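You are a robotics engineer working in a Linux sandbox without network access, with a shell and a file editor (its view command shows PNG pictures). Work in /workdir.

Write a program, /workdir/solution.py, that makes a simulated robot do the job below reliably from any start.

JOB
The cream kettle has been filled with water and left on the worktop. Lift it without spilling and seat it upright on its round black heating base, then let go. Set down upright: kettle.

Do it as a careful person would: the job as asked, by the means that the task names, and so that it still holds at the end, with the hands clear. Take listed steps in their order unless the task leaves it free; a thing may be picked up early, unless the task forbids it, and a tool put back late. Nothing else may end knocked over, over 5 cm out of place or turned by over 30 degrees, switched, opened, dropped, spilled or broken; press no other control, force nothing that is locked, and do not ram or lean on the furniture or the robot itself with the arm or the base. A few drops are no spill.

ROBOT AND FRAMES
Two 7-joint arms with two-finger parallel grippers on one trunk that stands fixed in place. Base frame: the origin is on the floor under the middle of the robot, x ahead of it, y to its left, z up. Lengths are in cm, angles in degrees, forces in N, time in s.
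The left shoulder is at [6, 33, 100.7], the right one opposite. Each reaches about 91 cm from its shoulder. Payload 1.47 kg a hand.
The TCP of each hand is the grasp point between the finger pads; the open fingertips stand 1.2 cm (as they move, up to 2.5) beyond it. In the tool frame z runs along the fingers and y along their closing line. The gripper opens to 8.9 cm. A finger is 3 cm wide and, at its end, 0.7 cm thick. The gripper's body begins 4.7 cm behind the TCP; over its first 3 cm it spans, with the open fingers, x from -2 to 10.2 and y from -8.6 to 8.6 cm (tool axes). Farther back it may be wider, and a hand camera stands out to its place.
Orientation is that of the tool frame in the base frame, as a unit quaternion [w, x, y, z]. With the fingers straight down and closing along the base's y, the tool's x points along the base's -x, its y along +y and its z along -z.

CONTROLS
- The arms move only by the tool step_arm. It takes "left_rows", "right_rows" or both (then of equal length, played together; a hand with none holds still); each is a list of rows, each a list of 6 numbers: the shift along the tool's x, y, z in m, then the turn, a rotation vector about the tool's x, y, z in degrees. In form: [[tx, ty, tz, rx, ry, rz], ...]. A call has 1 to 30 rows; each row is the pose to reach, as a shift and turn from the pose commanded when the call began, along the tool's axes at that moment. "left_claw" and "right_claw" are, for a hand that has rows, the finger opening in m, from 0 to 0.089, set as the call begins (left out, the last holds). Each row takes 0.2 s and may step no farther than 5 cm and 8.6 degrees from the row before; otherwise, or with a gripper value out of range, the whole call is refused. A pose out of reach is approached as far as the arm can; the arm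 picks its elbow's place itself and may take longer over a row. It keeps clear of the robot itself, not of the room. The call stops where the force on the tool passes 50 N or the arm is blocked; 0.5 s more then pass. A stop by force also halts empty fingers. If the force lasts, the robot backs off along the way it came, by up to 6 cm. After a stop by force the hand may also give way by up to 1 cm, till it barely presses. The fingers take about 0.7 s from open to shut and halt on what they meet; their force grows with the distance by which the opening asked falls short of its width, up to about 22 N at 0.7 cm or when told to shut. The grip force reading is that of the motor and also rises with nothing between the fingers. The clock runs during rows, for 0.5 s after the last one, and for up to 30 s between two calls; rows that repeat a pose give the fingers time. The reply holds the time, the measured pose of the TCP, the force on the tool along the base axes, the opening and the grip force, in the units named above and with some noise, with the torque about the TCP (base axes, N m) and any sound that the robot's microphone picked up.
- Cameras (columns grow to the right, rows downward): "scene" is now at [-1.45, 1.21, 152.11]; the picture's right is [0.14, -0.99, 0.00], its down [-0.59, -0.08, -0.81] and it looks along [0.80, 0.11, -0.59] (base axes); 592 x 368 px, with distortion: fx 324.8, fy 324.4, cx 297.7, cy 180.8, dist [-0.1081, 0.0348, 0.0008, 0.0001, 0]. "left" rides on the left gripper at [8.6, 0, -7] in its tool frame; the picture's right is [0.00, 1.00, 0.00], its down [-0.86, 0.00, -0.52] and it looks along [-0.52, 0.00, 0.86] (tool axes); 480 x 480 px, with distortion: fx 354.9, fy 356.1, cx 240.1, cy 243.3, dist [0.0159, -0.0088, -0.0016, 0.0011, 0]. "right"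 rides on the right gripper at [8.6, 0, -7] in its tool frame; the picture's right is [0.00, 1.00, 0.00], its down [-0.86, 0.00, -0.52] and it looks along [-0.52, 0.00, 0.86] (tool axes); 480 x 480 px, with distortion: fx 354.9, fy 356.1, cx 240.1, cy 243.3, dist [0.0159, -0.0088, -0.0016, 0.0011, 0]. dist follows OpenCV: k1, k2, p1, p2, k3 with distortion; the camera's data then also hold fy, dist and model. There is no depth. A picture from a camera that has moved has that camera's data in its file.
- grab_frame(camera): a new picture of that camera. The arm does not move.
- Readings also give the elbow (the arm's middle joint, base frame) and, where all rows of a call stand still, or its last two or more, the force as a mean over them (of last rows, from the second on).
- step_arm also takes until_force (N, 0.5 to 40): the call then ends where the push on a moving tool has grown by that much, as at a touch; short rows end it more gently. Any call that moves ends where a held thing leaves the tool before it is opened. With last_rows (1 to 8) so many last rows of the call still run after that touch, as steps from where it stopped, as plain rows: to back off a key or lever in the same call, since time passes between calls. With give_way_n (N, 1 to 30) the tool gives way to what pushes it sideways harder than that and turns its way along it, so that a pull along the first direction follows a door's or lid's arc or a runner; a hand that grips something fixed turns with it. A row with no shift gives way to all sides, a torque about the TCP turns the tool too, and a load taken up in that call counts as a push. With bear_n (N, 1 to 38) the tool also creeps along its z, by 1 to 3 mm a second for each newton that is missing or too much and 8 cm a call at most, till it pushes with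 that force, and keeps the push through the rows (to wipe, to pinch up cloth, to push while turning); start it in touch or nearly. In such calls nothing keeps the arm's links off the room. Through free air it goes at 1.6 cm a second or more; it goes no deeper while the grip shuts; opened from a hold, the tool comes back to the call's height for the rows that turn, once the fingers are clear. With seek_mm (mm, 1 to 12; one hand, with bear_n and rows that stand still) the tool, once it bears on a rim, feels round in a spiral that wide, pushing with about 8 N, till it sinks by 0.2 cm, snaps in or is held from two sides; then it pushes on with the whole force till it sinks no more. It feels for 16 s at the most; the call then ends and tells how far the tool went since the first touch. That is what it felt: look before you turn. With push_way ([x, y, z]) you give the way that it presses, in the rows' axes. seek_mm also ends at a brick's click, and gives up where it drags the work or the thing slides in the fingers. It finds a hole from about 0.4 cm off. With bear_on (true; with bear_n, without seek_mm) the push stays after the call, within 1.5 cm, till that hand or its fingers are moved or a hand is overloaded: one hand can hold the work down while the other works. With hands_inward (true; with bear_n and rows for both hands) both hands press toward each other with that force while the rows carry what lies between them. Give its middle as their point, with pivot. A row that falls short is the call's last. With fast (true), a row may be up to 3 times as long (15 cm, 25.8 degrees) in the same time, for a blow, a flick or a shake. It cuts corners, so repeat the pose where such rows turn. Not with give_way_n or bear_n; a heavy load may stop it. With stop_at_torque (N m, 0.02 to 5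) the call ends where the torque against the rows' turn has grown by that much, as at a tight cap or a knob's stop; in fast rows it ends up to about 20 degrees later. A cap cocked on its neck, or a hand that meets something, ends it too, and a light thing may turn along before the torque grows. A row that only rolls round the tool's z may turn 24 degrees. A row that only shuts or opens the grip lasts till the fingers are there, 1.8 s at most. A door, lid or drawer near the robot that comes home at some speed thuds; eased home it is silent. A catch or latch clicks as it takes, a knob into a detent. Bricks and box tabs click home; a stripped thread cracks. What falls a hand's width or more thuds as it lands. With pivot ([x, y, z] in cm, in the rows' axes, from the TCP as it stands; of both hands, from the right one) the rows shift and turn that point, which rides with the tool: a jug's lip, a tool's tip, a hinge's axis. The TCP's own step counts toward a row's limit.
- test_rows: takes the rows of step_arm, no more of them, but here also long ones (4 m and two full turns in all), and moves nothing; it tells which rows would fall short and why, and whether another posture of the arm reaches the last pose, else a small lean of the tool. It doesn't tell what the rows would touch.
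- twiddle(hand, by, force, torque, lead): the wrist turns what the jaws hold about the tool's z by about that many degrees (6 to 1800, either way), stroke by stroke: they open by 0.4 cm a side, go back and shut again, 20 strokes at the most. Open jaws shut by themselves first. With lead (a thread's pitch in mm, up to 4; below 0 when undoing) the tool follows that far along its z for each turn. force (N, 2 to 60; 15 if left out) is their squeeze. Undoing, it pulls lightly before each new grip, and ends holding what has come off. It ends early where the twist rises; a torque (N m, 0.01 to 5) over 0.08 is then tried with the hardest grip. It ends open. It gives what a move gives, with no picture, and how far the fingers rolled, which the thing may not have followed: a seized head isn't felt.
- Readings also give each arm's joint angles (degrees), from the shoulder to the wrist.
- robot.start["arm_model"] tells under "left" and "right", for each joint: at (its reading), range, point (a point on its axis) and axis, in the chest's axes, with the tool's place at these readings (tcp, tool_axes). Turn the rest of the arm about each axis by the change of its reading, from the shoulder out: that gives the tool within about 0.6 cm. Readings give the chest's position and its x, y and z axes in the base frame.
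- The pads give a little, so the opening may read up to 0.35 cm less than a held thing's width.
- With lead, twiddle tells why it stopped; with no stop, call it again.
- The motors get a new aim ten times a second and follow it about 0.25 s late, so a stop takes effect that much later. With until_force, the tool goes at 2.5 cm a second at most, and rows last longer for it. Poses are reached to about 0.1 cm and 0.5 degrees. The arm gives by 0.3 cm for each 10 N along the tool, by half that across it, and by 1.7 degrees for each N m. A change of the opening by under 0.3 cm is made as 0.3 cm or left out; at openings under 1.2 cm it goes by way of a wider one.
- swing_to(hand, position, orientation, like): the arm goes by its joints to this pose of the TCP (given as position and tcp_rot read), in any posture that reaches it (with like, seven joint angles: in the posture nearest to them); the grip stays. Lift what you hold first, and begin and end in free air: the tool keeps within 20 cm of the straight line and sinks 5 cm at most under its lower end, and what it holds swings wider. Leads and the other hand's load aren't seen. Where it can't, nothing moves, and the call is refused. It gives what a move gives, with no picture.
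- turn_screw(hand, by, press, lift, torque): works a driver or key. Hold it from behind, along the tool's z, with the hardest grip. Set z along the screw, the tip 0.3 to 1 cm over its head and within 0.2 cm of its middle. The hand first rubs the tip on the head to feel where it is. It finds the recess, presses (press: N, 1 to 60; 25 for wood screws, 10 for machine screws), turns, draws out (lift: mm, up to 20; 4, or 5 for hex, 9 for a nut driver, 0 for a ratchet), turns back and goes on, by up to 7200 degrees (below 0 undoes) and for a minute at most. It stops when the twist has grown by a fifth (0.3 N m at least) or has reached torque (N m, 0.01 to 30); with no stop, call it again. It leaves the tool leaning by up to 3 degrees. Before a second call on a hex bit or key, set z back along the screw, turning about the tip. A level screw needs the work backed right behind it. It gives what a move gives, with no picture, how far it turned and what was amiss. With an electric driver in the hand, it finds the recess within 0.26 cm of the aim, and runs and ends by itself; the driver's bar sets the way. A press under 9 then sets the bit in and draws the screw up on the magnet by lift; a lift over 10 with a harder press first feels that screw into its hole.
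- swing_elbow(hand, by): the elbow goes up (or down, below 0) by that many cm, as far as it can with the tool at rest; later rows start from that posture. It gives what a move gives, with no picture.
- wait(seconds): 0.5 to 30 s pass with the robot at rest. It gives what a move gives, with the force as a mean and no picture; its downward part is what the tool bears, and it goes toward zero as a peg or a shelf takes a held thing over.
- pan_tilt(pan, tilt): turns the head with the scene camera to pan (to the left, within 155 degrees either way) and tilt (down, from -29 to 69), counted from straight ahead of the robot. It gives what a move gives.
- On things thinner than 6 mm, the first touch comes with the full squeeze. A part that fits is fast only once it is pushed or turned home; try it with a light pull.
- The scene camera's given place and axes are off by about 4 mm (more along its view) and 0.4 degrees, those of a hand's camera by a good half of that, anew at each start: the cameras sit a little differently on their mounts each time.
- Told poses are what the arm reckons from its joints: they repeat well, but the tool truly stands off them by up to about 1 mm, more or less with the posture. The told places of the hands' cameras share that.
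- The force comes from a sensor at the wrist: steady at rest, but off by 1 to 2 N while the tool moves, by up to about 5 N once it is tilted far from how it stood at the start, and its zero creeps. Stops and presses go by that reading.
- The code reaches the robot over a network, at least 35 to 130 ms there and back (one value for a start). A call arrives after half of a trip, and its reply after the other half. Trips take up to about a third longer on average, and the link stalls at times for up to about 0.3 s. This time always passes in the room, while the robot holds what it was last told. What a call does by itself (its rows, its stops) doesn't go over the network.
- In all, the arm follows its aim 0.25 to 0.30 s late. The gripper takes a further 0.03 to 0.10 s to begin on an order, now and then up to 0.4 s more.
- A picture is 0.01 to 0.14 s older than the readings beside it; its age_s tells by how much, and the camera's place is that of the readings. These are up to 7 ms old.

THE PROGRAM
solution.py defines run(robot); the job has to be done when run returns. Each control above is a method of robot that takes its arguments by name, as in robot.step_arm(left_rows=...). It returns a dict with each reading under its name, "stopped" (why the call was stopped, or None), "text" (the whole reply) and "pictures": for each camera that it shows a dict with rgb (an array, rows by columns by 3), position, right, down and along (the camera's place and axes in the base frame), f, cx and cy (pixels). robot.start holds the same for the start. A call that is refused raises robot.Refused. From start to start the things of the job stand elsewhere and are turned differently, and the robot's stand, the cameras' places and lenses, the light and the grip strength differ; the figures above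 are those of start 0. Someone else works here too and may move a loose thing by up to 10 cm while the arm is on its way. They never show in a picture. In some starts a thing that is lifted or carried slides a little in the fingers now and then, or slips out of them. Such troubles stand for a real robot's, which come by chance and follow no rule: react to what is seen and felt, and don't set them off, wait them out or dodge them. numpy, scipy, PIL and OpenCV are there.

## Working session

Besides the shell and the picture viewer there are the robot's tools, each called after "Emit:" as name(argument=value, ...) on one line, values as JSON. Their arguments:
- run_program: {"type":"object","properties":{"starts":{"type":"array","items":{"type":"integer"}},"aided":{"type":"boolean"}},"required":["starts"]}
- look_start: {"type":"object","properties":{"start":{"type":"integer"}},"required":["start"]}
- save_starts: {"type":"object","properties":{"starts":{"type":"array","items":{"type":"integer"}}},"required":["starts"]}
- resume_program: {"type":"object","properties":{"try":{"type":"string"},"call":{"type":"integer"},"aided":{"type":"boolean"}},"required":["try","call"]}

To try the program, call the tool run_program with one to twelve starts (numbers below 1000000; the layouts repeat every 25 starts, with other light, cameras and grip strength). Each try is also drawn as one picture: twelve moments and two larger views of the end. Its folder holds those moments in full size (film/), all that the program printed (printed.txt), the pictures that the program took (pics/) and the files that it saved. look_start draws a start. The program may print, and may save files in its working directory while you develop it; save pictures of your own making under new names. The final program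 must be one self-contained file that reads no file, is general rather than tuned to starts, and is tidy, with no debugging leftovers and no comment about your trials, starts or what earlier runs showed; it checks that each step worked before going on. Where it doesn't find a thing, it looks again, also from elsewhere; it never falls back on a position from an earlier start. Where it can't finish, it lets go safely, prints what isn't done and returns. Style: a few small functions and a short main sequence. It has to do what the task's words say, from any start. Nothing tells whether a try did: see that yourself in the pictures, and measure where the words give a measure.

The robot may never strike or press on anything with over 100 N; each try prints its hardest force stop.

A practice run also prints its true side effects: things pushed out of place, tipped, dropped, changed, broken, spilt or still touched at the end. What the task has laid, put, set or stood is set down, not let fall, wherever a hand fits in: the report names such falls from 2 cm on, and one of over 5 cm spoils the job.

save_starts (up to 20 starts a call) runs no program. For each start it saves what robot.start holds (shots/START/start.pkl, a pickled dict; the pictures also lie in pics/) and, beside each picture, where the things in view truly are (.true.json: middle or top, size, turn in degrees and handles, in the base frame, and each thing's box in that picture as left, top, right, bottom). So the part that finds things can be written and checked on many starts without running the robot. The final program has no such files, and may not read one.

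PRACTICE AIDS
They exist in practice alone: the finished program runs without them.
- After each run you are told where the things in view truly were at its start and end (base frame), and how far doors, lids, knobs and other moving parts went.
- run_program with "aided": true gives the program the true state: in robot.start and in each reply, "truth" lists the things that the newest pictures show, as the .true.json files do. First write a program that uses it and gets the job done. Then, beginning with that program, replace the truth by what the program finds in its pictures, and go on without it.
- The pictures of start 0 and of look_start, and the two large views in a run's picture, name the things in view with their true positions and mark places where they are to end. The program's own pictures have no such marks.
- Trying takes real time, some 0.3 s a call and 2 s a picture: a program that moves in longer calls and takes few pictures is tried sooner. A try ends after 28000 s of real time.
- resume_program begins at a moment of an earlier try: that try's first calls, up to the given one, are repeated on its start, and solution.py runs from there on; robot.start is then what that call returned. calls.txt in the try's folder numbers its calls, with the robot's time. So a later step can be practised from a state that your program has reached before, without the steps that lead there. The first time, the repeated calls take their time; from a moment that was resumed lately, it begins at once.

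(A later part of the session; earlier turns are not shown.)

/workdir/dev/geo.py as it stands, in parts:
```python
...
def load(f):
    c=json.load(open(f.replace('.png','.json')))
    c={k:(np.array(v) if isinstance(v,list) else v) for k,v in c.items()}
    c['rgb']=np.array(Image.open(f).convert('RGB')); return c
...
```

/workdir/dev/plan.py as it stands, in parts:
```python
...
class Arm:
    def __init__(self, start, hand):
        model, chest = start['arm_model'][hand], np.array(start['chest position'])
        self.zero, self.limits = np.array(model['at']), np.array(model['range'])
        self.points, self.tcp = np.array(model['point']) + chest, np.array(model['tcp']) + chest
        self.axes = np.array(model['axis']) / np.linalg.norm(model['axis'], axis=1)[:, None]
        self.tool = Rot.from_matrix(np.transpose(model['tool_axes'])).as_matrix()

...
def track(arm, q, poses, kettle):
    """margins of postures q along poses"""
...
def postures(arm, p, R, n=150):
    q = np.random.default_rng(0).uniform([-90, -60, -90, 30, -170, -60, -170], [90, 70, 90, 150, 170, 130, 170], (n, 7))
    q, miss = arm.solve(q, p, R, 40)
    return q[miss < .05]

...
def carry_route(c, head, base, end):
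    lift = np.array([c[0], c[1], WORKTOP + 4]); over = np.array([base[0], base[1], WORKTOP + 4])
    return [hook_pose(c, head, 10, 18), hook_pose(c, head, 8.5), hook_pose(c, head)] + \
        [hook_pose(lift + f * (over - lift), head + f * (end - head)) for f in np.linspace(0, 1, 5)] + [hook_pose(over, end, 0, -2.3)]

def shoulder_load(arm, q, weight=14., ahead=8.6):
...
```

View /workdir/start0/pics/000_scene.png

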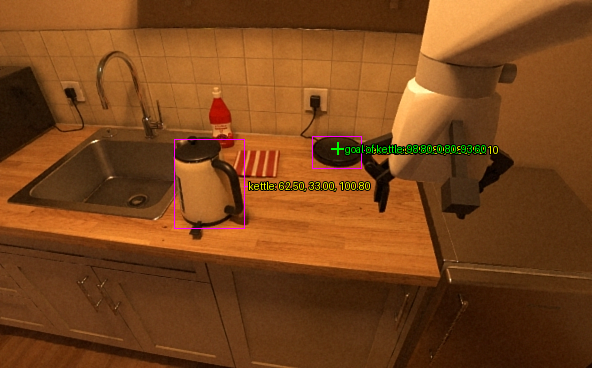

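```bash
cd /workdir; cut -c1-330 runs/009_start12/printed.txt | head -60; head -c 2500 runs/009_start12/calls.txt
```

```text
right 1.0694888707463226 [  83.   -8.  -44.  114.  130.   33. -138.] [  25.   73.  -48.   34.  152.   45. -106.]
line t=1.8 p=[ 31.96  18.45 129.99] z=[ 0.002  0.    -1.   ] x=[-1.     0.    -0.002] F=[0.1, 0.1, 0.1] T=[-0.01, 0.0, 0.0] gap=8.88 gf=0.0 q=[54.2, -17.3, -16.1, 75.0, -5.6, 121.4, -144.2] stop=None
line t=3.0 p=[ 31.97 -13.17 130.01] z=[ 0.002  0.    -1.   ] x=[-1.    -0.002 -0.002] F=[-0.6, 0.5, -0.8] T=[-0.06, -0.09, 0.0] gap=8.88 gf=0.1 q=[60.2, -11.6, -17.0, 70.0, -4.0, 121.0, -138.7] stop=None
swing t=5.7 p=[ 39.98  58.03 128.05] z=[ 0.608 -0.781 -0.141] x=[ 0.09  -0.108  0.99 ] F=[1.6, -0.2, -1.4] T=[-0.17, -0.13, -0.16] gap=8.88 gf=0.0 q=[-29.8, 4.1, -43.9, 93.8, 78.3, 124.1, -103.7] stop=None
swing t=9.1 p=[ 51.92   8.93 123.56] z=[0.433 0.895 0.103] x=[-0.046 -0.092  0.995] F=[0.0, 0.1, 0.2] T=[-0.04, 0.03, 0.0] gap=8.88 gf=0.1 q=[74.6, -7.3, -36.3, 114.8, 129.3, 34.4, -136.7] stop=None
go t=11.9 p=[ 52.65  10.3  105.61] z=[0.442 0.89  0.108] x=[-0.046 -0.098  0.994] F=[-0.2, 0.1, 0.3] T=[-0.05, 0.04, -0.03] gap=8.88 gf=0.0 q=[74.3, 11.8, -41.8, 127.1, 146.7, 62.1, -150.1] stop=None
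go t=14.5 p=[ 56.31  17.97 105.67] z=[0.437 0.894 0.104] x=[-0.044 -0.094  0.995] F=[-0.1, 0.0, 0.2] T=[-0.03, 0.03, -0.02] gap=5.99 gf=0.1 q=[72.3, 26.0, -37.5, 109.7, 152.0, 58.0, -144.4] stop=None
line t=16.5 p=[ 56.27  18.13 105.59] z=[0.433 0.895 0.104] x=[-0.044 -0.094  0.995] F=[1.4, 2.6, 0.0] T=[-0.01, 0.03, 0.02] gap=1.4 gf=24.3 q=[72.3, 26.2, -37.4, 109.5, 152.1, 58.0, -144.3] stop=None
go t=19.3 p=[ 56.31  17.87 109.73] z=[0.434 0.895 0.1  ] x=[-0.046 -0.089  0.995] F=[-0.3, 0.0, -14.4] T=[-0.87, 0.45, -0.05] gap=1.24 gf=25.0 q=[74.5, 22.2, -39.6, 107.9, 148.6, 52.9, -141.7] stop=None
   kettle ([58.9, 22.9, 104.6], -116.0, 1, [94.5, 114.7]) lid [60.3, 25.6, 114.6] base ([98.2, -0.4, 92.1], 0)
go t=25.1 p=[ 91.85  -6.68 107.82] z=[0.73  0.678 0.09 ] x=[-0.054 -0.074  0.996] F=[0.0, -0.2, -11.6] T=[-0.55, 0.54, 0.07] gap=1.19 gf=24.9 q=[22.8, 74.0, -44.3, 29.2, 146.6, 41.4, -103.4] stop=None
   kettle ([96.1, -2.8, 102.7], -137.0, 2, [92.5, 112.8]) lid [98.5, -0.9, 112.7] base ([98.2, -0.4, 92.1], 0)
line t=29.9 p=[ 71.28  26.44 118.21] z=[ 0.706 -0.704 -0.082] x=[ 0.054 -0.062  0.997] F=[1.7, -0.5, -1.3] T=[-0.14, -0.15, -0.12] gap=8.88 gf=0.0 q=[0.0, 7.2, -8.1, 105.1, 101.6, 54.5, -114.4] stop=None
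   kettle ([96.1, -2.8, 102.6], -137.0, 1, [92.5, 112.7]) lid [98.4, -0.8, 112.6] base ([98.2, -0.4, 92.1], 0)
== offset 0
go t=31.3 p=[ 91.87  -6.7  107.55] z=[0.721 0.685 0.106] x=[-0.07  -0.08   0.994] F=[0.6, -0.4, -9.4] T=[-0.34, 0.17, 0.0] gap=1.19 gf=25.2 q=[21.6, 74.9, -42.4, 27.7, 146.6, 41.9, -105.1] stop=stopped in row 1 (right hand): the arm was blocked; the commanded pose is now the measured one
   kettle ([96.1, -2.8, 102.6], -137.0, 1, [92.6, 112.5]) lid [98.3, -0.8, 112.6] base ([98.2, -0.4, 92.1], 0)
go t=33.7 p=[ 91.46  -6.55 107.31] z=[0.725 0.679 0.119] x=[-0.083 -0.086  0.993] F=[-0.1, -0.9, -3.0] T=[-0.71, 0.63, 0.01] gap=1.19 gf=24.7 q=[24.0, 71.3, -40.1, 35.2, 147.9, 44.1, -110.1] stop=stopped in row 8 (right hand): the force on the tool changed by as much as was asked; the commanded pose now lies on the row's line, a
   kettle ([95.9, -2.6, 102.4], -137.0, 0, [92.6, 112.2]) lid [97.9, -0.8, 112.5] base ([98.2, -0.4, 92.1], 0)
t=35.0 p=[ 91.47  -6.56 107.31] z=[0.722 0.681 0.121] x=[-0.084 -0.087  0.993] F=[-1.1, -0.1, -4.4] T=[-0.7, 0.67, -0.01] gap=1.19 gf=24.9 q=[24.0, 71.3, -40.1, 35.2, 147.9, 44.1, -110.1] stop=None
line t=38.2 p=[ 91.5   -6.68 106.79] z=[0.721 0.682 0.123] x=[-0.084 -0.091  0.992] F=[-0.1, -0.1, 0.2] T=[-0.04, 0.05, 0.01] gap=5.97 gf=0.1 q=[23.9, 71.3, -39.6, 36.0, 148.3, 44.8, -111.0] stop=None
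   kettle ([95.9, -2.8, 102.4], -137.0, 0, [92.6, 112.2]) lid [98.0, -0.9, 112.5] base ([98.2, -0.4, 92.1], 0)
line t=40.3 p=[ 91.5   -6.69 106.77] z=[0.723 0.681 0.114] x=[-0.08  -0.082  0.993] F=[0.0, 0.1, 0.2] T=[-0.07, 0.09, -0.01] gap=1.24 gf=25.2 q=[23.9, 71.3, -39.8, 35.9, 147.6, 44.6, -110.5] stop=None
go t=42.0 p=[ 91.77  -6.71 107.67] z=[0.729 0.681 0.072] x=[-0.046 -0.056  0.997] F=[-0.8, -0.7, -10.8] T=[-0.48, 0.56, 0.06] gap=1.24 gf=24.6 q=[22.8, 72.9, -41.7, 30.6, 143.4, 41.6, -103.8] stop=None
== offset 0.4
go t=43.5 p=[ 91.42  -6.14 107.57] z=[0.72  0.69  0.077] x=[-0.051 -0.059  0.997] F=[-1.6, -0.8, -5.3] T=[0.09, -0.06, -0.01] gap=1.24 gf=24.4 q=[23.3, 71.6, -39.7, 32.7, 142.7, 42.5, -105.7] stop=stopped in row 2 (right hand): the arm was blocked; the commanded pose is now the measured one
   kettle ([95.7, -2.4, 102.8], -137.0, 2, [92.6, 113.0]) lid [98.1, -0.2, 112.8] base ([98.2, -0.4, 92.1], 0)
go t=45.9 p=[ 91.32  -6.31 106.77] z=[0.723 0.681 0.112] x=[-0.08  -0.079  0.994] F=[2.9, -0.4, 5.7] T=[-0.09, 0.24, 0.01] gap=1.19 gf=24.4 q=[24.0, 70.4, -37.6, 36.6, 146.0, 44.1, -111.6] stop=None
   kettle ([95.7, -2.3, 102.4], -137.0, 0, [92.6, 112.2]) lid [97.8, -0.5, 112.5] base ([98.2, -0.4, 92.2], 0)
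t=47.1 p=[ 91.31  -6.31 106.77] z=[0.723 0.681 0.112] x=[-0.08  -0.079  0.994] F=[2.3, -0.6, 5.9] T=[-0.1, 0.25, -0.07] gap=1.19 gf=24.9 q=[24.0, 70.3, -37.5, 36.7, 146.0, 44.1, -111.6] stop=None
line t=49.6 p=[ 91.33  -6.34 106.79] z=[0.722 0.683 0.11 ] x=[-0.079 -0.077  0.994] F=[-0.2, -0.1, 0.2] T=[-0.04, 0.06, -0.01] gap=6.05 gf=0.0 q=[23.9, 70.3, -37.4, 36.6, 145.7, 44.0, -111.5] stop=None
   kettle ([95.7, -2.3, 102.4], -137.0, 0, [92.6, 112.2]) lid [97.8, -0.5, 112.5] base ([98.2, -0.4, 92.1], 0)
line t=51.8 p=[ 91.33  -6.33 106.79] z=[0.723 0.682 0.111] x=[-0.078 -0.078  0.994] F=[-0.3, 0.2, 0.0] T=[-0.01, 0.02, -0.03] gap=1.24 gf=24.4 q=[23.9, 70.3, -37.4, 36.6, 145.7, 44.0, -111.5] stop=None
go t=53.6 p=[ 91.39  -6.48 107.7 ] z=[0.725 0.685 0.075] x=[-0.054 -0.052  0.997] F=[-0.1, -0.6, -11.0] T=[-0.36, 0.28, -0.11] gap=1.24 gf=24.8 q=[23.8, 70.1, -38.7, 35.1, 142.0, 42.7, -107.0] stop=None
== offset 0.8
go t=55.0 p=[ 91.23  -6.02 107.32] z=[0.716 0.691 0.099] x=[-0.064 -0.076  0.995] F=[-0.9, -0.5, -8.5] T=[-0.27, 0.13, 0.03] gap=1.24 gf=24.3 q=[23.5, 70.1, -36.4, 35.5, 143.1, 43.5, -109.4] stop=stopped in row 1 (right hand): the arm was blocked; the commanded pose is now the measured one
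   kettle ([95.4, -2.1, 102.7], -136.0, 2, [92.5, 112.8]) lid [97.8, -0.1, 112.7] base ([98.2, -0.4, 92.1], 0)
go t=57.5 p=[ 91.05  -6.11 106.84] z=[0.721 0.682 0.121] x=[-0.086 -0.086  0.993] F=[-0.4, -1.0, -3.2] T=[-0.3, 0.17, -0.05] gap=1.24 gf=25.1 q=[24.2, 68.6, -34.7, 39.2, 145.5, 44.5, -114.1] stop=stopped in row 7 (right hand): the force on the tool changed by as much as was asked; the commanded pose now lies on the row's line, a
   kettle ([95.4, -2.2, 102.4], -137.0, 0, [92.6, 112.2]) lid [97.5, -0.3, 112.5] base ([98.2, -0.4, 92.1], 0)
t=58.7 p=[ 91.11  -6.04 106.86] z=[0.722 0.681 0.123] x=[-0.087 -0.088  0.992] F=[-1.8, -1.4, -4.1] T=[-0.04, 0.05, -0.04] gap=1.24 gf=24.9 q=[24.0, 69.1, -34.8, 38.2, 145.4, 44.1, -113.8] stop=None
line t=61.0 p=[ 91.06  -6.05 106.89] z=[0.721 0.682 0.119] x=[-0.083 -0.085  0.993] F=[-0.3, -0.2, 0.0] T=[-0.01, 0.03, -0.01] gap=6.05 gf=0.1 q=[24.1, 68.8, -34.8, 38.6, 145.0, 44.2, -113.5] stop=None
   kettle ([95.5, -2.1, 102.4], -137.0, 0, [92.6, 112.2]) lid [97.6, -0.2, 112.5] base ([98.2, -0.4, 92.1], 0)
line t=63.1 p=[ 91.1   -6.03 106.86] z=[0.722 0.681 0.121] x=[-0.089 -0.082  0.993] F=[-0.3, -0.5, -0.1] T=[-0.06, 0.03, 0.02] gap=1.24 gf=24.5 q=[23.9, 69.1, -34.7, 38.1, 145.3, 44.2, -114.0] stop=None
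go t=64.8 p=[ 91.25  -5.98 107.95] z=[0.726 0.685 0.06 ] x=[-0.037 -0.048  0.998] F=[0.2, -0.1, -11.2] T=[-0.49, 0.51, -0.01] gap=1.24 gf=24.9 q=[23.7, 69.6, -36.8, 34.6, 139.1, 41.4, -105.6] stop=None
== offset 1.3
go t=66.1 p=[ 90.89  -5.74 107.58] z=[0.72  0.688 0.084] x=[-0.055 -0.065  0.996] F=[0.2, -0.1, -9.7] T=[-0.41, 0.49, 0.06] gap=1.24 gf=24.6 q=[24.2, 67.7, -34.2, 38.4, 140.7, 42.9, -110.3] stop=stopped in row 1 (right hand): the arm was blocked; the commanded pose is now the measured one
   kettle ([95.2, -1.9, 102.8], -137.0, 2, [92.5, 113.0]) lid [97.6, 0.2, 112.8] base ([98.2, -0.4, 92.1], 0)
go t=68.5 p=[ 90.73  -5.76 106.87] z=[0.723 0.679 0.124] x=[-0.089 -0.087  0.992] F=[1.2, -3.2, 0.2] T=[0.05, 0.16, -0.08] gap=1.24 gf=25.2 q=[24.4, 66.9, -32.3, 41.3, 144.5, 44.2, -116.2] stop=None
   kettle ([95.3, -2.0, 102.4], -139.0, 0, [92.6, 112.2]) lid [97.4, -0.2, 112.5] base ([98.0, -0.3, 92.1], 0)
t=69.7 p=[ 90.72  -5.75 106.87] z=[0.725 0.677 0.124] x=[-0.089 -0.087  0.992] F=[1.0, -3.0, 0.2] T=[0.05, 0.16, -0.11] gap=1.24 gf=24.6 q=[24.4, 66.9, -32.3, 41.3, 144.5, 44.2, -116.2] stop=None
line t=72.4 p=[ 90.68  -5.8  106.89] z=[0.723 0.68  0.127] x=[-0.094 -0.086  0.992] F=[-0.2, 0.0, 0.3] T=[-0.05, 0.07, -0.01] gap=6.05 gf=0.0 q=[24.4, 66.7, -32.0, 41.7, 144.6, 44.7, -116.8] stop=None
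   kettle ([95.3, -2.0, 102.4], -139.0, 0, [92.6, 112.2]) lid [97.4, -0.1, 112.5] base ([98.0, -0.3, 92.1], 0)
line t=74.6 p=[ 90.68  -5.75 106.89] z=[0.723 0.679 0.125] x=[-0.092 -0.085  0.992] F=[0.3, -0.1, 0.2] T=[-0.08, 0.03, 0.1] gap=1.24 gf=25.3 q=[24.4, 66.8, -32.1, 41.5, 144.4, 44.5, -116.5] stop=None
go t=76.0 p=[ 90.78  -5.71 108.01] z=[0.719 0.693 0.059] x=[-0.038 -0.044  0.998] F=[-0.6, -0.7, -10.8] T=[-0.41, 0.47, 0.01] gap=1.19 gf=25.0 q=[24.4, 66.9, -34.3, 38.5, 137.6, 42.2, -107.9] stop=None
go t=77.0 p=[ 91.54  -6.36 107.65] z=[0.727 0.681 0.088] x=[-0.06  -0.065  0.996] F=[0.6, 0.1, -10.9] T=[-0.36, 0.34, -0.01] gap=1.24 gf=24.6 q=[22.0, 70.7, -34.0, 32.4, 139.6, 40.7, -108.2] stop=None
go t=79.2 p=[ 91.38  -6.72 107.26] z=[0.72  0.685 0.112] x=[-0.082 -0.075  0.994] F=[-1.0, -0.8, -10.6] T=[-0.37, 0.38, -0.09] gap=1.24 gf=24.8 q=[22.0, 69.2, -32.2, 36.1, 141.4, 43.3, -112.6] stop=None
line t=81.1 p=[ 91.18  -6.66 108.89] z=[0.714 0.685 0.144] x=[-0.11  -0.093  0.99 ] F=[0.1, -0.1, -0.1] T=[-0.01, 0.01, 0.03] gap=6.05 gf=0.0 q=[21.8, 68.3, -31.5, 36.1, 142.4, 43.8, -113.9] stop=None
go t=82.8 p=[ 84.11 -13.42 107.63] z=[0.721 0.684 0.109] x=[-0.08  -0.073  0.994] F=[-0.2, -0.5, 0.0] T=[-0.01, 0.02, 0.02] gap=6.05 gf=0.1 q=[28.0, 43.5, -32.2, 80.8, 140.2, 60.1, -126.6] stop=None
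   kettle ([96.5, -3.7, 102.4], -139.0, 0, [92.6, 112.2]) lid [98.6, -1.9, 112.5] base ([98.6, -1.3, 92.1], 0)
   kettle ([96.5, -3.7, 102.4], -139.0, 0, [92.6, 112.2]) lid [98.6, -1.9, 112.5] base ([98.6, -1.3, 92.1], 0)
1 1.8 s step_arm
2 3.0 s step_arm
3 5.7 s swing_to
4 9.1 s swing_to
5 9.2 s grab_frame
6 11.9 s step_arm
7 12.0 s grab_frame
8 14.5 s step_arm
9 16.5 s step_arm
10 19.3 s step_arm
11 19.4 s grab_frame
12 25.1 s step_arm
13 25.2 s grab_frame
14 29.9 s step_arm
15 30.0 s grab_frame
16 31.3 s step_arm
17 31.4 s grab_frame
18 33.7 s step_arm
19 33.8 s grab_frame
20 35.0 s wait
21 38.2 s step_arm
22 38.3 s grab_frame
23 40.3 s step_arm
24 42.0 s step_arm
25 43.5 s step_arm
26 43.7 s grab_frame
27 45.9 s step_arm
28 46.0 s grab_frame
29 47.1 s wait
30 49.6 s step_arm
31 49.7 s grab_frame
32 51.8 s step_arm
33 53.6 s step_arm
34 55.0 s step_arm
35 55.1 s grab_frame
36 57.5 s step_arm
37 57.6 s grab_frame
38 58.7 s wait
39 61.0 s step_arm
40 61.1 s grab_frame
41 63.1 s step_arm
42 64.8 s step_arm
43 66.1 s step_arm
44 66.2 s grab_frame
45 68.5 s step_arm
46 68.6 s grab_frame
47 69.7 s wait
48 72.4 s step_arm
49 72.5 s grab_frame
50 74.6 s step_arm
51 76.0 s step_arm
52 77.0 s step_arm
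53 79.2 s step_arm
54 81.1 s step_arm
55 82.8 s step_arm
56 83.0 s grab_frame
57 83.1 s grab_frame
```

```bash
cd /workdir; python3 - <<'E'
import json,numpy as np,pickle
for s in range(20):
    t=json.load(open(f'shots/{s}/pics/000_scene.true.json'))
    t=t.get('things',t) if isinstance(t,dict) else t
    d={x['name']:x for x in t}
    k=d.get('kettle'); b=d.get('kettle base'); l=d.get('kettle lid')
    print(s,l and l['centre'],k and k['yaw'],'|',b and (b['centre'],b['tilt'],b['yaw'],b['foot_top_z']))
print(json.dumps(t)[:2500])
st=pickle.load(open('shots/3/start.pkl','rb'))
print(st['arm_model']['left']['range'],st['arm_model']['right']['range'], st.keys())
E
```

```text
0 None -117.0 | ([98.8, 0.8, 92.1], 180, -85.0, [91.0, 93.3])
1 [62.3, 31.2, 110.9] -67.0 | ([96.8, -6.2, 92.7], 4, 141.0, [90.8, 94.5])
2 [65.0, 28.9, 110.9] 78.0 | ([98.2, -0.4, 92.1], 0, 162.0, [91.0, 93.3])
3 [56.2, 21.9, 110.9] 38.0 | ([98.1, 4.6, 92.1], 0, -108.0, [91.0, 93.3])
4 [65.7, 15.2, 110.9] -160.0 | ([87.7, -16.7, 92.1], 0, -84.0, [91.0, 93.3])
5 [58.3, 11.8, 110.9] -38.0 | ([98.2, -5.4, 92.1], 0, 2.0, [91.0, 93.3])
6 [59.1, 8.2, 110.9] 18.0 | ([89.8, -17.2, 92.1], 0, -102.0, [91.0, 93.3])
7 [65.6, -11.1, 110.9] -101.0 | ([93.2, -21.5, 92.1], 0, 0.0, [91.0, 93.3])
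8 [60.1, 17.9, 110.9] -86.0 | ([80.7, -7.8, 92.1], 0, -94.0, [91.0, 93.3])
9 None -143.0 | ([98.2, 4.6, 92.1], 0, -139.0, [91.0, 93.3])
10 [62.1, 21.2, 110.9] -175.0 | ([98.2, 4.6, 92.1], 0, 41.0, [91.0, 93.3])
11 [60.5, 16.9, 110.9] -47.0 | ([98.1, -0.4, 92.1], 0, -88.0, [91.0, 93.3])
12 [60.4, 26.1, 110.9] -116.0 | ([98.2, -0.4, 92.1], 0, -133.0, [91.0, 93.3])
13 [61.6, 24.2, 110.9] 87.0 | ([86.2, -8.2, 92.1], 0, -55.0, [91.0, 93.3])
14 [57.4, 27.5, 110.9] 58.0 | ([98.2, 4.6, 92.1], 0, -64.0, [91.0, 93.3])
15 None -145.0 | ([98.2, 4.6, 92.1], 0, 32.0, [91.0, 93.3])
16 [59.2, 27.9, 110.9] -119.0 | ([98.2, -0.4, 92.1], 0, 162.0, [91.0, 93.3])
17 [59.3, 3.1, 110.9] 13.0 | ([88.0, -12.9, 92.1], 0, -4.0, [91.0, 93.3])
18 [57.2, 16.4, 110.9] -66.0 | ([98.2, -5.4, 92.1], 0, -124.0, [91.0, 93.3])
19 [63.5, 11.5, 110.9] -92.0 | ([98.2, -5.4, 92.1], 0, 26.0, [91.0, 93.3])
[{"name": "kettle", "centre": [63.4, 8.7, 100.8], "size": [21.9, 15.6, 19.6], "yaw": -92.0, "tilt": 0, "foot_top_z": [91.0, 110.6], "handles": [[63.1, -0.7, 102.3]], "box": [229, 188, 293, 251]}, {"name": "kettle base", "centre": [98.2, -5.4, 92.1], "size": [17.9, 17.9, 2.3], "yaw": 26.0, "tilt": 0, "foot_top_z": [91.0, 93.3], "box": [279, 167, 318, 191]}, {"name": "kettle lid", "centre": [63.5, 11.5, 110.9], "handles": [[63.5, 13.1, 113.2]], "moves": "turns", "axis": [1.0, -0.03, 0.0], "pivot": [63.3, 5.7, 110.9], "now": -0.0, "shut_open": [0.0, 82.0], "box": [252, 178, 264, 197]}, {"name": "kettle switch", "centre": [53.7, 6.6, 93.2], "handles": [[53.2, 6.3, 93.6]], "moves": "turns", "axis": [0.47, -0.88, 0.0], "pivot": [57.1, 8.4, 93.2], "now": -0.0, "shut_open": [0.0, 14.0], "box": [262, 243, 273, 256]}]
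[[-175.0, 175.0], [-116.0, 118.0], [-175.0, 175.0], [-3.0, 181.0], [-175.0, 175.0], [-95.0, 178.0], [-175.0, 175.0]] [[-175.0, 175.0], [-116.0, 118.0], [-175.0, 175.0], [-3.0, 181.0], [-175.0, 175.0], [-95.0, 178.0], [-175.0, 175.0]] dict_keys(['stopped', 'text', 'time', 'left_position', 'left_tcp_rot', 'left_contact_force', 'left_ft_torque', 'left_finger_gap', 'left_finger_force', 'left_joint angles', 'left_elbow', 'right_position', 'right_tcp_rot', 'right_contact_force', 'right_ft_torque', 'right_finger_gap', 'right_finger_force', 'right_joint angles', 'right_elbow', 'chest position', 'chest axes', 'head pan, tilt', 'pictures', 'arm_model'])
```

```bash
cd /workdir; cat > /tmp/t.py <<'E'
import pickle,time
exec(open('dev/base.py').read()); exec(open('dev/plan.py').read())
st=pickle.load(open('shots/12/start.pkl','rb'))
A=Arm(st,'right'); route=carry_route([60.4,26.1,91],64,[98.2,-.4],37)
t=time.time(); q=postures(A,*route[0]); print(len(q),time.time()-t)
t=time.time(); q1,m=track(A,q,route,[0,200,0]); print(time.time()-t)
print(A.points.round(1),A.axes.round(2),A.zero)
for s in range(20):
    st=pickle.load(open(f'shots/{s}/start.pkl','rb')); print(s,st['left_position'],st['left_joint angles'],st['right_position'],st['right_joint angles'],st['head pan, tilt'],st['chest position'])
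E
python3 /tmp/t.py
```

```text
123 0.030536890029907227
0.08388066291809082
[[  6.  -33.  100.7]
 [  6.  -33.  100.7]
 [  2.5 -38.9 129.2]
 [  6.5 -35.8 130.4]
 [ 30.8 -17.9 148.3]
 [ 30.8 -17.9 148.3]
 [ 36.8 -13.2 138.6]] [[ 0.    0.    1.  ]
 [-0.86  0.51  0.  ]
 [-0.12 -0.2   0.97]
 [-0.63  0.77  0.08]
 [ 0.75  0.58  0.31]
 [-0.61  0.79  0.  ]
 [-0.    0.   -1.  ]] [  59.25  -13.57  -20.6    84.59   -4.96  108.1  -142.43]
0 [23.46, 56.7, 125.16] [-28.2, -25.0, -15.3, 91.1, -6.9, 112.9, 135.2] [30.57, -9.75, 126.39] [39.8, -14.1, 2.6, 80.7, 0.8, 113.6, -137.4] [7.9, 36.3] [-0.01, -0.0, 100.69]
1 [33.27, 20.73, 125.01] [69.8, -27.8, -26.4, 90.6, -13.2, 114.0, -139.3] [38.12, -8.86, 119.6] [36.7, -9.6, 0.2, 89.2, 0.0, 100.4, -143.1] [19.3, 43.3] [0.01, 0.01, 100.7]
2 [30.09, 65.0, 119.85] [-42.1, -9.8, -9.3, 88.8, -1.6, 100.9, 128.5] [45.84, -6.48, 116.57] [35.7, 3.7, -2.2, 79.7, 0.2, 96.6, -146.3] [0.2, 28.6] [-0.02, 0.0, 100.69]
3 [30.14, 64.96, 118.64] [-56.4, -10.5, 3.1, 91.7, 0.3, 98.9, 126.5] [38.84, -4.98, 120.56] [33.6, -2.8, 6.5, 80.3, 0.3, 102.5, -139.8] [24.1, 35.7] [0.01, 0.03, 100.7]
4 [36.74, 13.69, 125.15] [49.1, -11.7, -13.2, 80.6, -3.0, 110.8, -145.1] [37.13, -12.36, 119.68] [57.6, -16.1, -18.6, 94.3, -5.1, 100.9, -141.4] [-0.9, 37.9] [0.0, 0.0, 100.72]
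5 [36.4, 14.59, 116.97] [68.2, -23.5, -26.6, 103.3, -10.4, 97.8, -137.8] [34.6, -18.35, 123.54] [69.4, -24.8, -26.9, 91.7, -11.7, 110.2, -139.3] [9.6, 38.7] [0.0, -0.0, 100.7]
6 [36.79, 13.56, 121.91] [65.6, -16.8, -24.9, 89.9, -7.3, 105.1, -140.3] [35.42, -16.69, 120.25] [68.1, -24.8, -26.2, 98.3, -11.0, 104.0, -138.7] [10.2, 42.5] [0.02, -0.01, 100.69]
7 [31.78, 3.97, 114.21] [43.0, -15.7, 4.3, 104.3, 1.2, 91.3, -132.8] [32.61, -21.55, 123.92] [69.5, -31.0, -25.7, 94.8, -14.0, 113.0, -138.5] [-2.4, 39.1] [0.0, -0.02, 100.69]
8 [33.88, 19.57, 125.07] [67.7, -24.9, -25.8, 89.0, -11.5, 113.3, -140.6] [35.37, -16.81, 119.8] [68.0, -25.5, -26.2, 99.5, -11.2, 103.3, -138.5] [-4.9, 31.5] [-0.01, -0.0, 100.69]
9 [28.13, 66.4, 120.41] [-50.2, -9.2, -5.4, 87.3, -0.9, 101.9, 124.3] [38.21, -8.83, 120.29] [34.6, -8.8, 2.0, 87.1, 0.3, 101.7, -143.3] [28.2, 30.5] [0.01, 0.0, 100.69]
10 [31.35, 63.99, 119.9] [-39.9, -9.7, -9.2, 88.6, -1.6, 101.1, 130.6] [37.77, -10.32, 119.91] [45.6, -11.7, -8.3, 90.6, -1.8, 101.0, -142.9] [14.8, 35.9] [0.01, -0.0, 100.7]
11 [36.8, 13.5, 121.61] [59.2, -16.2, -20.3, 90.6, -5.8, 104.5, -141.7] [37.07, -12.52, 118.69] [56.5, -16.8, -17.8, 96.6, -5.1, 99.5, -141.5] [7.4, 39.5] [-0.01, -0.02, 100.7]
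12 [34.56, 18.42, 126.66] [53.8, -18.5, -18.0, 82.9, -6.2, 114.6, -145.9] [36.85, -13.21, 123.61] [59.2, -13.6, -20.6, 84.6, -5.0, 108.1, -142.4] [14.2, 40.6] [-0.01, -0.01, 100.71]
13 [32.25, 22.24, 123.79] [79.9, -35.3, -29.7, 95.2, -18.4, 115.2, -133.1] [38.1, -8.88, 118.46] [37.3, -10.6, -0.3, 92.2, -0.1, 98.4, -143.0] [3.8, 40.6] [-0.01, 0.01, 100.69]
14 [32.81, 21.42, 126.54] [77.2, -28.7, -29.7, 86.6, -15.6, 117.9, -136.7] [37.5, -11.06, 122.83] [44.8, -10.1, -8.2, 83.7, -1.6, 106.3, -143.7] [13.7, 39.2] [-0.01, -0.01, 100.69]
15 [27.46, 66.85, 122.24] [-61.2, -7.3, 3.2, 82.1, 0.4, 105.3, 122.0] [31.99, -2.03, 117.73] [48.8, -10.6, 1.1, 93.4, 0.1, 97.1, -130.1] [16.5, 37.3] [0.0, 0.01, 100.7]
16 [33.86, 19.7, 125.86] [53.3, -21.8, -17.7, 87.0, -7.1, 113.7, -146.0] [31.14, -7.56, 123.6] [41.6, -14.1, 2.8, 86.2, 0.7, 107.9, -135.4] [6.6, 44.9] [0.02, -0.01, 100.68]
17 [36.83, 13.35, 121.48] [60.3, -16.2, -21.0, 90.8, -5.9, 104.3, -141.5] [33.15, -20.83, 117.57] [67.3, -35.6, -25.4, 109.6, -14.8, 103.0, -137.2] [-1.2, 30.6] [-0.01, -0.02, 100.71]
18 [35.8, 15.88, 122.23] [69.3, -21.3, -27.2, 92.0, -10.0, 106.9, -139.2] [29.8, -11.84, 126.7] [42.3, -17.4, -0.4, 83.1, -0.1, 114.3, -138.2] [14.1, 46.7] [-0.02, 0.01, 100.69]
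19 [30.3, 10.33, 125.42] [40.2, -16.5, 2.0, 84.8, 0.5, 111.8, -137.6] [34.76, -18.05, 127.04] [75.3, -20.2, -31.4, 80.6, -11.6, 116.4, -139.7] [-3.0, 32.0] [0.01, 0.02, 100.7]
```

View /workdir/runs/009_start12/film.png

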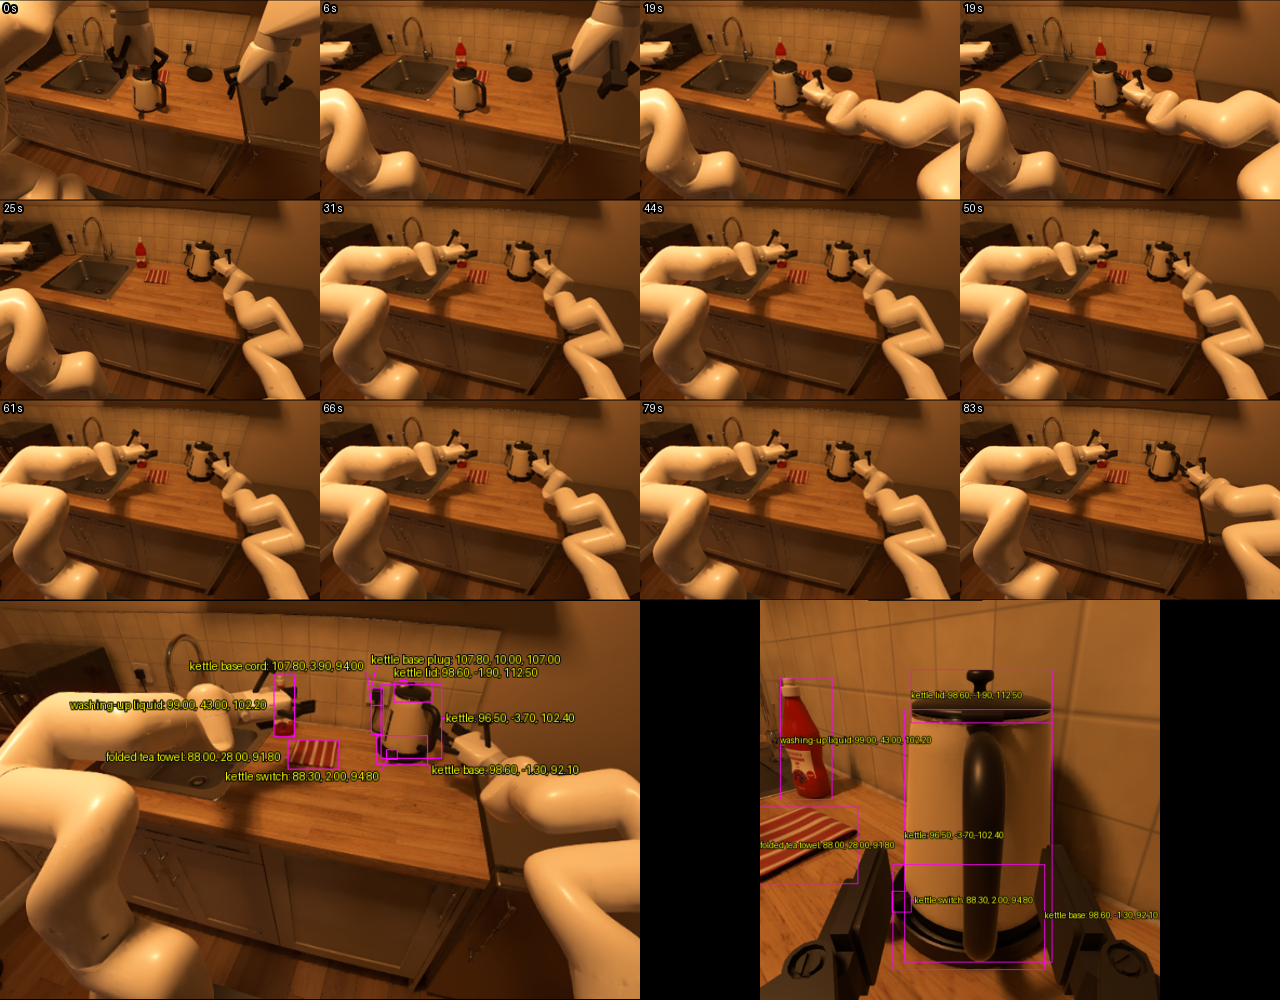

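```bash
mkdir -p /workdir/dev/p; cd /workdir/dev/p
cat > 1_geo.py <<'E'
"""Lift the filled kettle and seat it on its heating base.

One hand hooks into the handle from behind, so that the kettle hangs level, while the other hand's camera watches.
A handle that points away from the arms is first turned round from above, with the kettle left standing.

Lengths are in cm and angles in degrees. A pose is a hand's (position, rotation matrix). A place is a thing's
(x, y, z of the middle of its foot, yaw, tilt about x, tilt about y); the kettle's yaw is the way its handle points.
"""
import cv2
import numpy as np
from scipy.ndimage import map_coordinates, maximum_filter
from scipy.spatial.transform import Rotation

UP = np.array([0., 0., 1.])
SIDE = {'left': 1, 'right': -1}
OTHER = {'left': 'right', 'right': 'left'}
WORKTOP, WORKTOP_EDGE = 91., 46.
KETTLE_HEIGHT, KETTLE_WEIGHT = 23., 14.
SEAT_HEIGHT, CARRY_HEIGHT = 1.6, 4.
LINK_RADIUS = 5.5


class Setback(Exception):
    """A step did not work."""


def check(condition, complaint):
    if not condition:
        raise Setback(complaint)


# Geometry

def heading(degrees):
    angle = np.radians(degrees)
    return np.stack([np.cos(angle), np.sin(angle), 0 * angle], -1)


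def bearing(origin, target):
    return np.degrees(np.arctan2(target[1] - origin[1], target[0] - origin[0]))


def apart(a, b):
    return np.hypot(a[0] - b[0], a[1] - b[1])


def wrap(degrees):
    return (degrees + 180) % 360 - 180


def attitude(place):
    return Rotation.from_euler('zxy', place[..., 3:], degrees=True).as_matrix()


def tool_frame(head, pitch):
    """Fingers pointing along head and pitched down, with the camera on top."""
    cos, sin = np.cos(np.radians(pitch)), np.sin(np.radians(pitch))
    x, z = sin * heading(head) + cos * UP, cos * heading(head) - sin * UP
    return np.column_stack([x, np.cross(z, x), z])


def steps(route, stride):
    """Poses along the route, at most stride cm and twice as many degrees apart."""
    for (start, frame), (end, end_frame) in zip(route, route[1:]):
        turn = Rotation.from_matrix(frame.T @ end_frame).as_rotvec()
        count = int(max(np.linalg.norm(end - start), np.degrees(np.linalg.norm(turn)) / 2) / stride) + 1
        for part in np.arange(1, count + 1) / count:
            yield start + part * (end - start), frame @ Rotation.from_rotvec(part * turn).as_matrix()


E
cat > 3_plan.py <<'E'
# Planning

class Arm:
    """The kinematics of one arm, for many postures q at a time."""

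    def __init__(self, start, hand):
        model, chest = start['arm_model'][hand], np.array(start['chest position'])
        self.zero, self.limits = np.array(model['at']), np.array(model['range'])
        self.points, self.tcp = np.array(model['point']) + chest, np.array(model['tcp']) + chest
        self.axes = np.array(model['axis']) / np.linalg.norm(model['axis'], axis=1)[:, None]
        self.frame = Rotation.from_matrix(np.transpose(model['tool_axes'])).as_matrix()
        self.shoulder = self.points[0]

    def forward(self, q):
        turned, shift, points, axes = np.tile(np.eye(3), (len(q), 1, 1)), np.zeros((len(q), 3)), [], []
        for point, axis, angle in zip(self.points, self.axes, np.radians(q - self.zero).T):
            points.append(turned @ point + shift)
            axes.append(turned @ axis)
            turned = turned @ Rotation.from_rotvec(angle[:, None] * axis).as_matrix()
            shift = points[-1] - turned @ point
        return turned @ self.tcp + shift, turned @ self.frame, np.stack(points, 1), np.stack(axes, 1)

    def solve(self, q, pose, rounds):
        """The postures nearest to q that reach the pose, and by how much they miss it."""
        for _ in range(rounds):
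            tcp, frame, points, axes = self.forward(q)
            miss = np.hstack([pose[0] - tcp, 25 * Rotation.from_matrix(pose[1] @ frame.swapaxes(1, 2)).as_rotvec()])
            rates = np.concatenate([np.cross(axes, tcp[:, None] - points), 25 * axes], 2)
            step = (rates @ np.linalg.solve(rates.swapaxes(1, 2) @ rates + .5 * np.eye(6), miss[..., None]))[..., 0]
            q = np.clip(q + np.degrees(step / np.maximum(1, np.abs(step).max(1, keepdims=True) / .4)), *self.limits.T)
        return q, np.linalg.norm(miss, axis=1)

    def balls(self, q):
        """The middles of balls that fill the elbow, the forearm, the wrist and, with the last three, the hand."""
        tcp, frame, points, axes = self.forward(q)
        elbow = [points[:, 3] + side * axes[:, 3] for side in (-4.5, 4.5)]
        forearm = [points[:, 4] - back * axes[:, 4] for back in (10, 18, 26)]
        wrist = [points[:, 4] + side * axes[:, 5] for side in (-4, 4)]
        hand = [tcp + frame @ spot for spot in ([0, 0, -24], [0, 0, -17], [6, 0, -9], [0, 3, -3], [0, -3, -3])]
        return np.stack(elbow + forearm + wrist + hand, 1)

    def strain(self, q):
        """The torque on the shoulder's lifting joint with the kettle in the hand, in N m; it gives in at about 50."""
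        tcp, frame, points, axes = self.forward(q)
        weights = [(18.3, points[:, 1] + 12.9 * axes[:, 2]), (16.1, points[:, 3] - .8 * axes[:, 2]),
                   (16.9, points[:, 4] - 22.7 * axes[:, 4]), (15, points[:, 4] - 2.3 * axes[:, 4]),
                   (21, tcp - 16.2 * frame[..., 2]), (KETTLE_WEIGHT, tcp + 8.6 * frame[..., 2])]
        moment = sum(weight * np.cross(spot - points[:, 1], UP) for weight, spot in weights) / 100
        return np.abs(np.sum(moment * axes[:, 1], 1))


def clearance(balls, top, obstacles):
    """How far the balls keep from the robot's other parts and from all on the worktop up to the height top."""
    room = np.hypot(np.maximum(WORKTOP_EDGE - balls[..., 0], 0), np.maximum(balls[..., 2] - top, 0))
    robot = np.linalg.norm(balls[..., None, :] - obstacles, axis=-1).min(-1) - LINK_RADIUS
    return np.minimum(room, robot).min(-1) - LINK_RADIUS


def follow(arm, q, route, top, obstacles):
    """Where the postures end along the route, and their margins on it: 1 is ample, 0 is none."""
    margin = np.ones(len(q))
    for pose in steps(route, 3):
        moved, miss = arm.solve(q, pose, 4)
        free = np.minimum(moved - arm.limits[:, 0], arm.limits[:, 1] - moved).min(1)
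        clear = clearance(arm.balls(moved)[:, :-3], top, obstacles)
        margin = np.min([margin, free / 20, clear / 5, 2 - np.abs(moved - q).max(1) / 20, 2 - miss / .1], 0)
        q = moved
    return q, margin


def plan(rig, hand, route, top=WORKTOP, laden=False):
    """The worth of the route for this hand, and the postures to begin it in, best first."""
    arm, now, obstacles = rig.arms[hand], rig.joints(hand), rig.obstacles(hand)
    seeds = np.random.default_rng(0).uniform([-100, -60, -120, 30, -170, -60, -170], [100, 70, 120, 150, 170, 130, 170], (300, 7))
    q, miss = arm.solve(np.vstack([now, seeds]), route[0], 40)
    q = q[miss < .05]
    if not len(q):
        return -np.inf, q
    end, worth = follow(arm, q, [route[0], *route], top, obstacles)
    for part in np.linspace(.1, 1, 10):
        worth = np.minimum(worth, .5 + clearance(arm.balls(now + part * (q - now)), WORKTOP + KETTLE_HEIGHT, obstacles) / 5)
    worth -= np.abs(q - now).mean(1) / 1000 + laden * np.maximum(arm.strain(end) - 46, 0) / 10
    return worth.max(), q[np.argsort(-worth)][:np.sum(worth > worth.max() - .3)]


def hook_pose(foot, head, back=0., up=0.):
    """The hand in the handle of a kettle that stands at foot, or back and up from there."""
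    return foot[:3] - (9 + back) * heading(head) + (14.6 + up) * UP, tool_frame(head, -6)


def hook_route(kettle):
    return [hook_pose(kettle, kettle[3] + 180, back, up) for back, up in ((12, 22), (10, 8), (8.5, 0), (0, 0))]


def carry_route(foot, head, goal, end_head):
    start, end = (np.array([*spot[:2], WORKTOP + CARRY_HEIGHT]) for spot in (foot, goal))
    return [hook_pose(start + part * (end - start), head + part * wrap(end_head - head)) for part in np.linspace(0, 1, 6)]


def turn_route(kettle, angle):
    yaws = kettle[3] + np.linspace(0, angle, int(abs(angle) / 10) + 2)
    stations = [(yaws[0], 16), *((yaw, 0) for yaw in yaws), (yaws[-1], 16)]
    return [(kettle[:3] + 10 * heading(yaw) + (18.3 + up) * UP, tool_frame(yaw, 70)) for yaw, up in stations]


E
cat > /workdir/dev/sweep.py <<'E'
import pickle,time,sys
for f in ('1_geo','3_plan'): exec(open(f'/workdir/dev/p/{f}.py').read())
st=pickle.load(open('/workdir/shots/12/start.pkl','rb'))
class Rig:
    def __init__(s,st):
        s.arms={h:Arm(st,h) for h in SIDE}; s.q={h:np.array(st[h+'_joint angles']) for h in SIDE}
    def joints(s,h): return s.q[h]
    def obstacles(s,h):
        o=s.arms[OTHER[h]]; b=o.balls(s.q[OTHER[h]][None])[0]
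        return np.vstack([b,np.linspace(o.shoulder,b[:2].mean(0),4),np.linspace([0,0,80],[0,0,150],8)])
def watch_pose(h): return np.array([40,10+48*SIDE[h],128.]),tool_frame(-51*SIDE[h],8)
def ready(st):
    rig=Rig(st)
    for h in SIDE:
        p=np.array(st[h+'_position']); R=Rotation.from_quat(np.roll(st[h+'_tcp_rot'],-1)).as_matrix()
        rig.q[h]=follow(rig.arms[h],rig.q[h][None],[(p,R),(np.array([min(p[0],32),p[1],130]),R)],91,rig.obstacles(h))[0][0]
    for h in SIDE:
        w,q=plan(rig,h,[watch_pose(h)]); rig.q[h]=q[0]
        if __name__=='__main__': print(h,round(w,2),q[0].round(),end=' | ')
    return rig
if __name__=='__main__':
    for s in range(20):
        ready(pickle.load(open(f'/workdir/shots/{s}/start.pkl','rb'))); print()
    exec(open('/workdir/dev/plan.py').read().split('def shoulder_load')[1].join(['def shoulder_load','']))
    a=Arm(st,'right'); q=np.random.default_rng(1).uniform([-100,30,-120,10,-170,-60,-170],[100,80,120,50,170,130,170],(8,7))
    print(a.strain(q).round(1),shoulder_load(a,q)[0].round(1))
E
python3 /workdir/dev/sweep.py
```

```text
left 0.94 [ -52.    2.  -20.   95.   77.  121. -104.] | right 0.95 [-51. -34.  -3. 129.  79. 103. -98.] | 
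left 0.96 [ 31. -22. -86.  97.  59. 102. -97.] | right 0.95 [-51. -34.  -3. 129.  78. 103. -98.] | 
left 0.95 [ -52.    2.  -20.   95.   77.  121. -104.] | right 0.95 [-51. -34.  -3. 129.  79. 103. -98.] | 
left 0.95 [ -75.    2.    3.   95.   76.  121. -103.] | right 0.95 [-51. -34.  -3. 129.  78. 103. -98.] | 
left 0.96 [  33.  -10.  -97.   96.   68.  112. -101.] | right 0.95 [-20. -38. -22. 130.  69.  87. -94.] | 
left 0.96 [ 31. -16. -90.  96.  63. 107. -99.] | right 0.95 [-13. -40. -26. 130.  66.  83. -92.] | 
left 0.96 [ 31. -17. -89.  96.  63. 106. -99.] | right 0.95 [-13. -40. -26. 130.  66.  83. -92.] | 
left 0.96 [ -76.    2.    5.   95.   76.  121. -103.] | right 0.95 [ -9. -42. -28. 131.  64.  80. -91.] | 
left 0.96 [ 31. -19. -88.  97.  61. 104. -98.] | right 0.95 [-13. -40. -26. 130.  66.  83. -92.] | 
left 0.95 [ -52.    2.  -20.   95.   77.  121. -104.] | right 0.95 [-51. -34.  -3. 129.  78. 103. -98.] | 
left 0.95 [ -52.    2.  -20.   95.   77.  121. -104.] | right 0.95 [-46. -34.  -6. 129.  77. 101. -97.] | 
left 0.96 [  34.  -10.  -97.   96.   68.  112. -101.] | right 0.95 [-20. -38. -22. 130.  69.  87. -94.] | 
left 0.96 [ 31. -17. -90.  96.  63. 106. -99.] | right 0.95 [-20. -38. -22. 130.  69.  87. -94.] | 
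left 0.96 [ 33. -29. -82.  98.  53.  96. -94.] | right 0.95 [-51. -34.  -3. 129.  79. 103. -98.] | 
left 0.96 [ 32. -22. -86.  97.  59. 102. -97.] | right 0.95 [-46. -34.  -6. 129.  77. 101. -97.] | 
left 0.95 [ -75.    2.    3.   95.   76.  121. -103.] | right 0.95 [-51. -34.  -3. 129.  78. 103. -98.] | 
left 0.96 [ 31. -19. -87.  97.  61. 104. -98.] | right 0.95 [-51. -34.  -3. 129.  79. 103. -98.] | 
left 0.96 [  34.  -10.  -98.   96.   68.  112. -101.] | right 0.95 [-11. -41. -27. 130.  65.  82. -92.] | 
left 0.96 [ 31. -16. -90.  96.  64. 107. -99.] | right 0.96 [-51. -34.  -3. 129.  79. 103. -98.] | 
left 0.96 [  33.  -10.  -97.   96.   68.  112. -101.] | right 0.95 [ -8. -42. -28. 131.  64.  80. -91.] | 
[47.  39.3 42.7 31.6 48.5 34.5 32.3 48.4] [47.  39.3 42.8 31.6 48.5 34.5 32.3 48.4]
```

```bash
cd /workdir; cat > dev/sweep2.py <<'E'
import sys; sys.path.insert(0,'/workdir/dev')
from sweep import *
rig=ready(st)
def plan2(rig,hand,route):
    arm,now,obstacles=rig.arms[hand],rig.joints(hand),rig.obstacles(hand)
    seeds=np.random.default_rng(0).uniform([-100,-60,-120,30,-170,-60,-170],[100,70,120,150,170,130,170],(150,7))
    q,miss=arm.solve(np.vstack([now,seeds]),route[0],40); q=q[miss<.05]
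    if not len(q): return 99,-9
    end,worth=follow(arm,q,[route[0],*route],WORKTOP,obstacles)
    for part in np.linspace(.1,1,10):
        worth=np.minimum(worth,.5+clearance(arm.balls(now+part*(q-now)),WORKTOP+KETTLE_HEIGHT,obstacles)/5)
    s=arm.strain(end); s[worth<.7]=99
    return s.min(),worth.max()
bases=[(98.2,4.6),(98.2,-.4),(98.2,-5.4),(88,-15)]
for b in bases[int(sys.argv[1])::2]:
  for k in [(56,22),(62,35),(60,8),(65,-11)]:
    out=[]
    for head in range(-100,121,20):
        kettle=np.array([*k,91,head+180,0,0.]); best=(99,'-',0)
        for h in SIDE:
            for sl in (-30,-15,0,15,30):
                end=bearing(rig.arms[h].shoulder,b)+sl
                s,w=plan2(rig,h,hook_route(kettle)+carry_route(kettle,head,b,end))
                if s<best[0]: best=(s,h[0],sl)
        out.append(f'{head}:{best[1]}{best[0]:.1f}/{best[2]}' if best[0]<99 else f'{head}:-')
    print(b,k,' '.join(out),flush=True)
E
export OMP_NUM_THREADS=1; time (python3 dev/sweep2.py 0 > /tmp/a0 & python3 dev/sweep2.py 1 > /tmp/a1; wait); cat /tmp/a0 /tmp/a1
```

```text
(98.2, 4.6) (56, 22) -100:- -80:- -60:- -40:- -20:- 0:- 20:- 40:- 60:- 80:- 100:- 120:-
(98.2, 4.6) (62, 35) -100:- -80:- -60:- -40:- -20:- 0:- 20:- 40:- 60:- 80:- 100:- 120:-
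(98.2, 4.6) (60, 8) -100:- -80:- -60:- -40:- -20:- 0:- 20:- 40:- 60:- 80:- 100:- 120:-
(98.2, 4.6) (65, -11) -100:- -80:- -60:- -40:- -20:- 0:- 20:- 40:- 60:- 80:- 100:- 120:-
(98.2, -5.4) (56, 22) -100:- -80:- -60:- -40:- -20:- 0:- 20:- 40:- 60:- 80:r48.1/15 100:r47.9/15 120:-
(98.2, -5.4) (62, 35) -100:- -80:- -60:- -40:- -20:- 0:- 20:- 40:- 60:- 80:r48.1/15 100:- 120:-
(98.2, -5.4) (60, 8) -100:- -80:- -60:- -40:- -20:- 0:- 20:- 40:- 60:r48.0/15 80:r47.9/15 100:r47.8/15 120:-
(98.2, -5.4) (65, -11) -100:- -80:- -60:- -40:- -20:- 0:- 20:- 40:r49.4/15 60:r47.9/15 80:r47.8/15 100:- 120:-
(98.2, -0.4) (56, 22) -100:- -80:- -60:- -40:- -20:- 0:- 20:- 40:- 60:- 80:r50.1/15 100:r50.2/15 120:-
(98.2, -0.4) (62, 35) -100:- -80:- -60:- -40:- -20:- 0:- 20:- 40:- 60:- 80:r50.3/15 100:- 120:-
(98.2, -0.4) (60, 8) -100:- -80:- -60:- -40:- -20:- 0:- 20:- 40:- 60:r50.2/15 80:r50.2/15 100:r50.1/15 120:-
(98.2, -0.4) (65, -11) -100:- -80:- -60:- -40:- -20:- 0:- 20:- 40:r51.1/15 60:r50.2/15 80:r50.2/15 100:- 120:-
(88, -15) (56, 22) -100:- -80:- -60:- -40:- -20:- 0:- 20:- 40:- 60:r31.9/15 80:r31.2/15 100:r31.8/15 120:-
(88, -15) (62, 35) -100:- -80:- -60:- -40:- -20:- 0:- 20:- 40:- 60:- 80:r31.0/15 100:- 120:-
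(88, -15) (60, 8) -100:- -80:- -60:- -40:- -20:- 0:- 20:- 40:r35.1/0 60:r31.2/15 80:r31.9/15 100:r31.0/15 120:-
(88, -15) (65, -11) -100:- -80:- -60:- -40:- -20:- 0:- 20:- 40:r31.9/15 60:r31.8/15 80:r31.4/15 100:- 120:-
real	1m41.176s
user	3m20.819s
sys	0m0.200s
```

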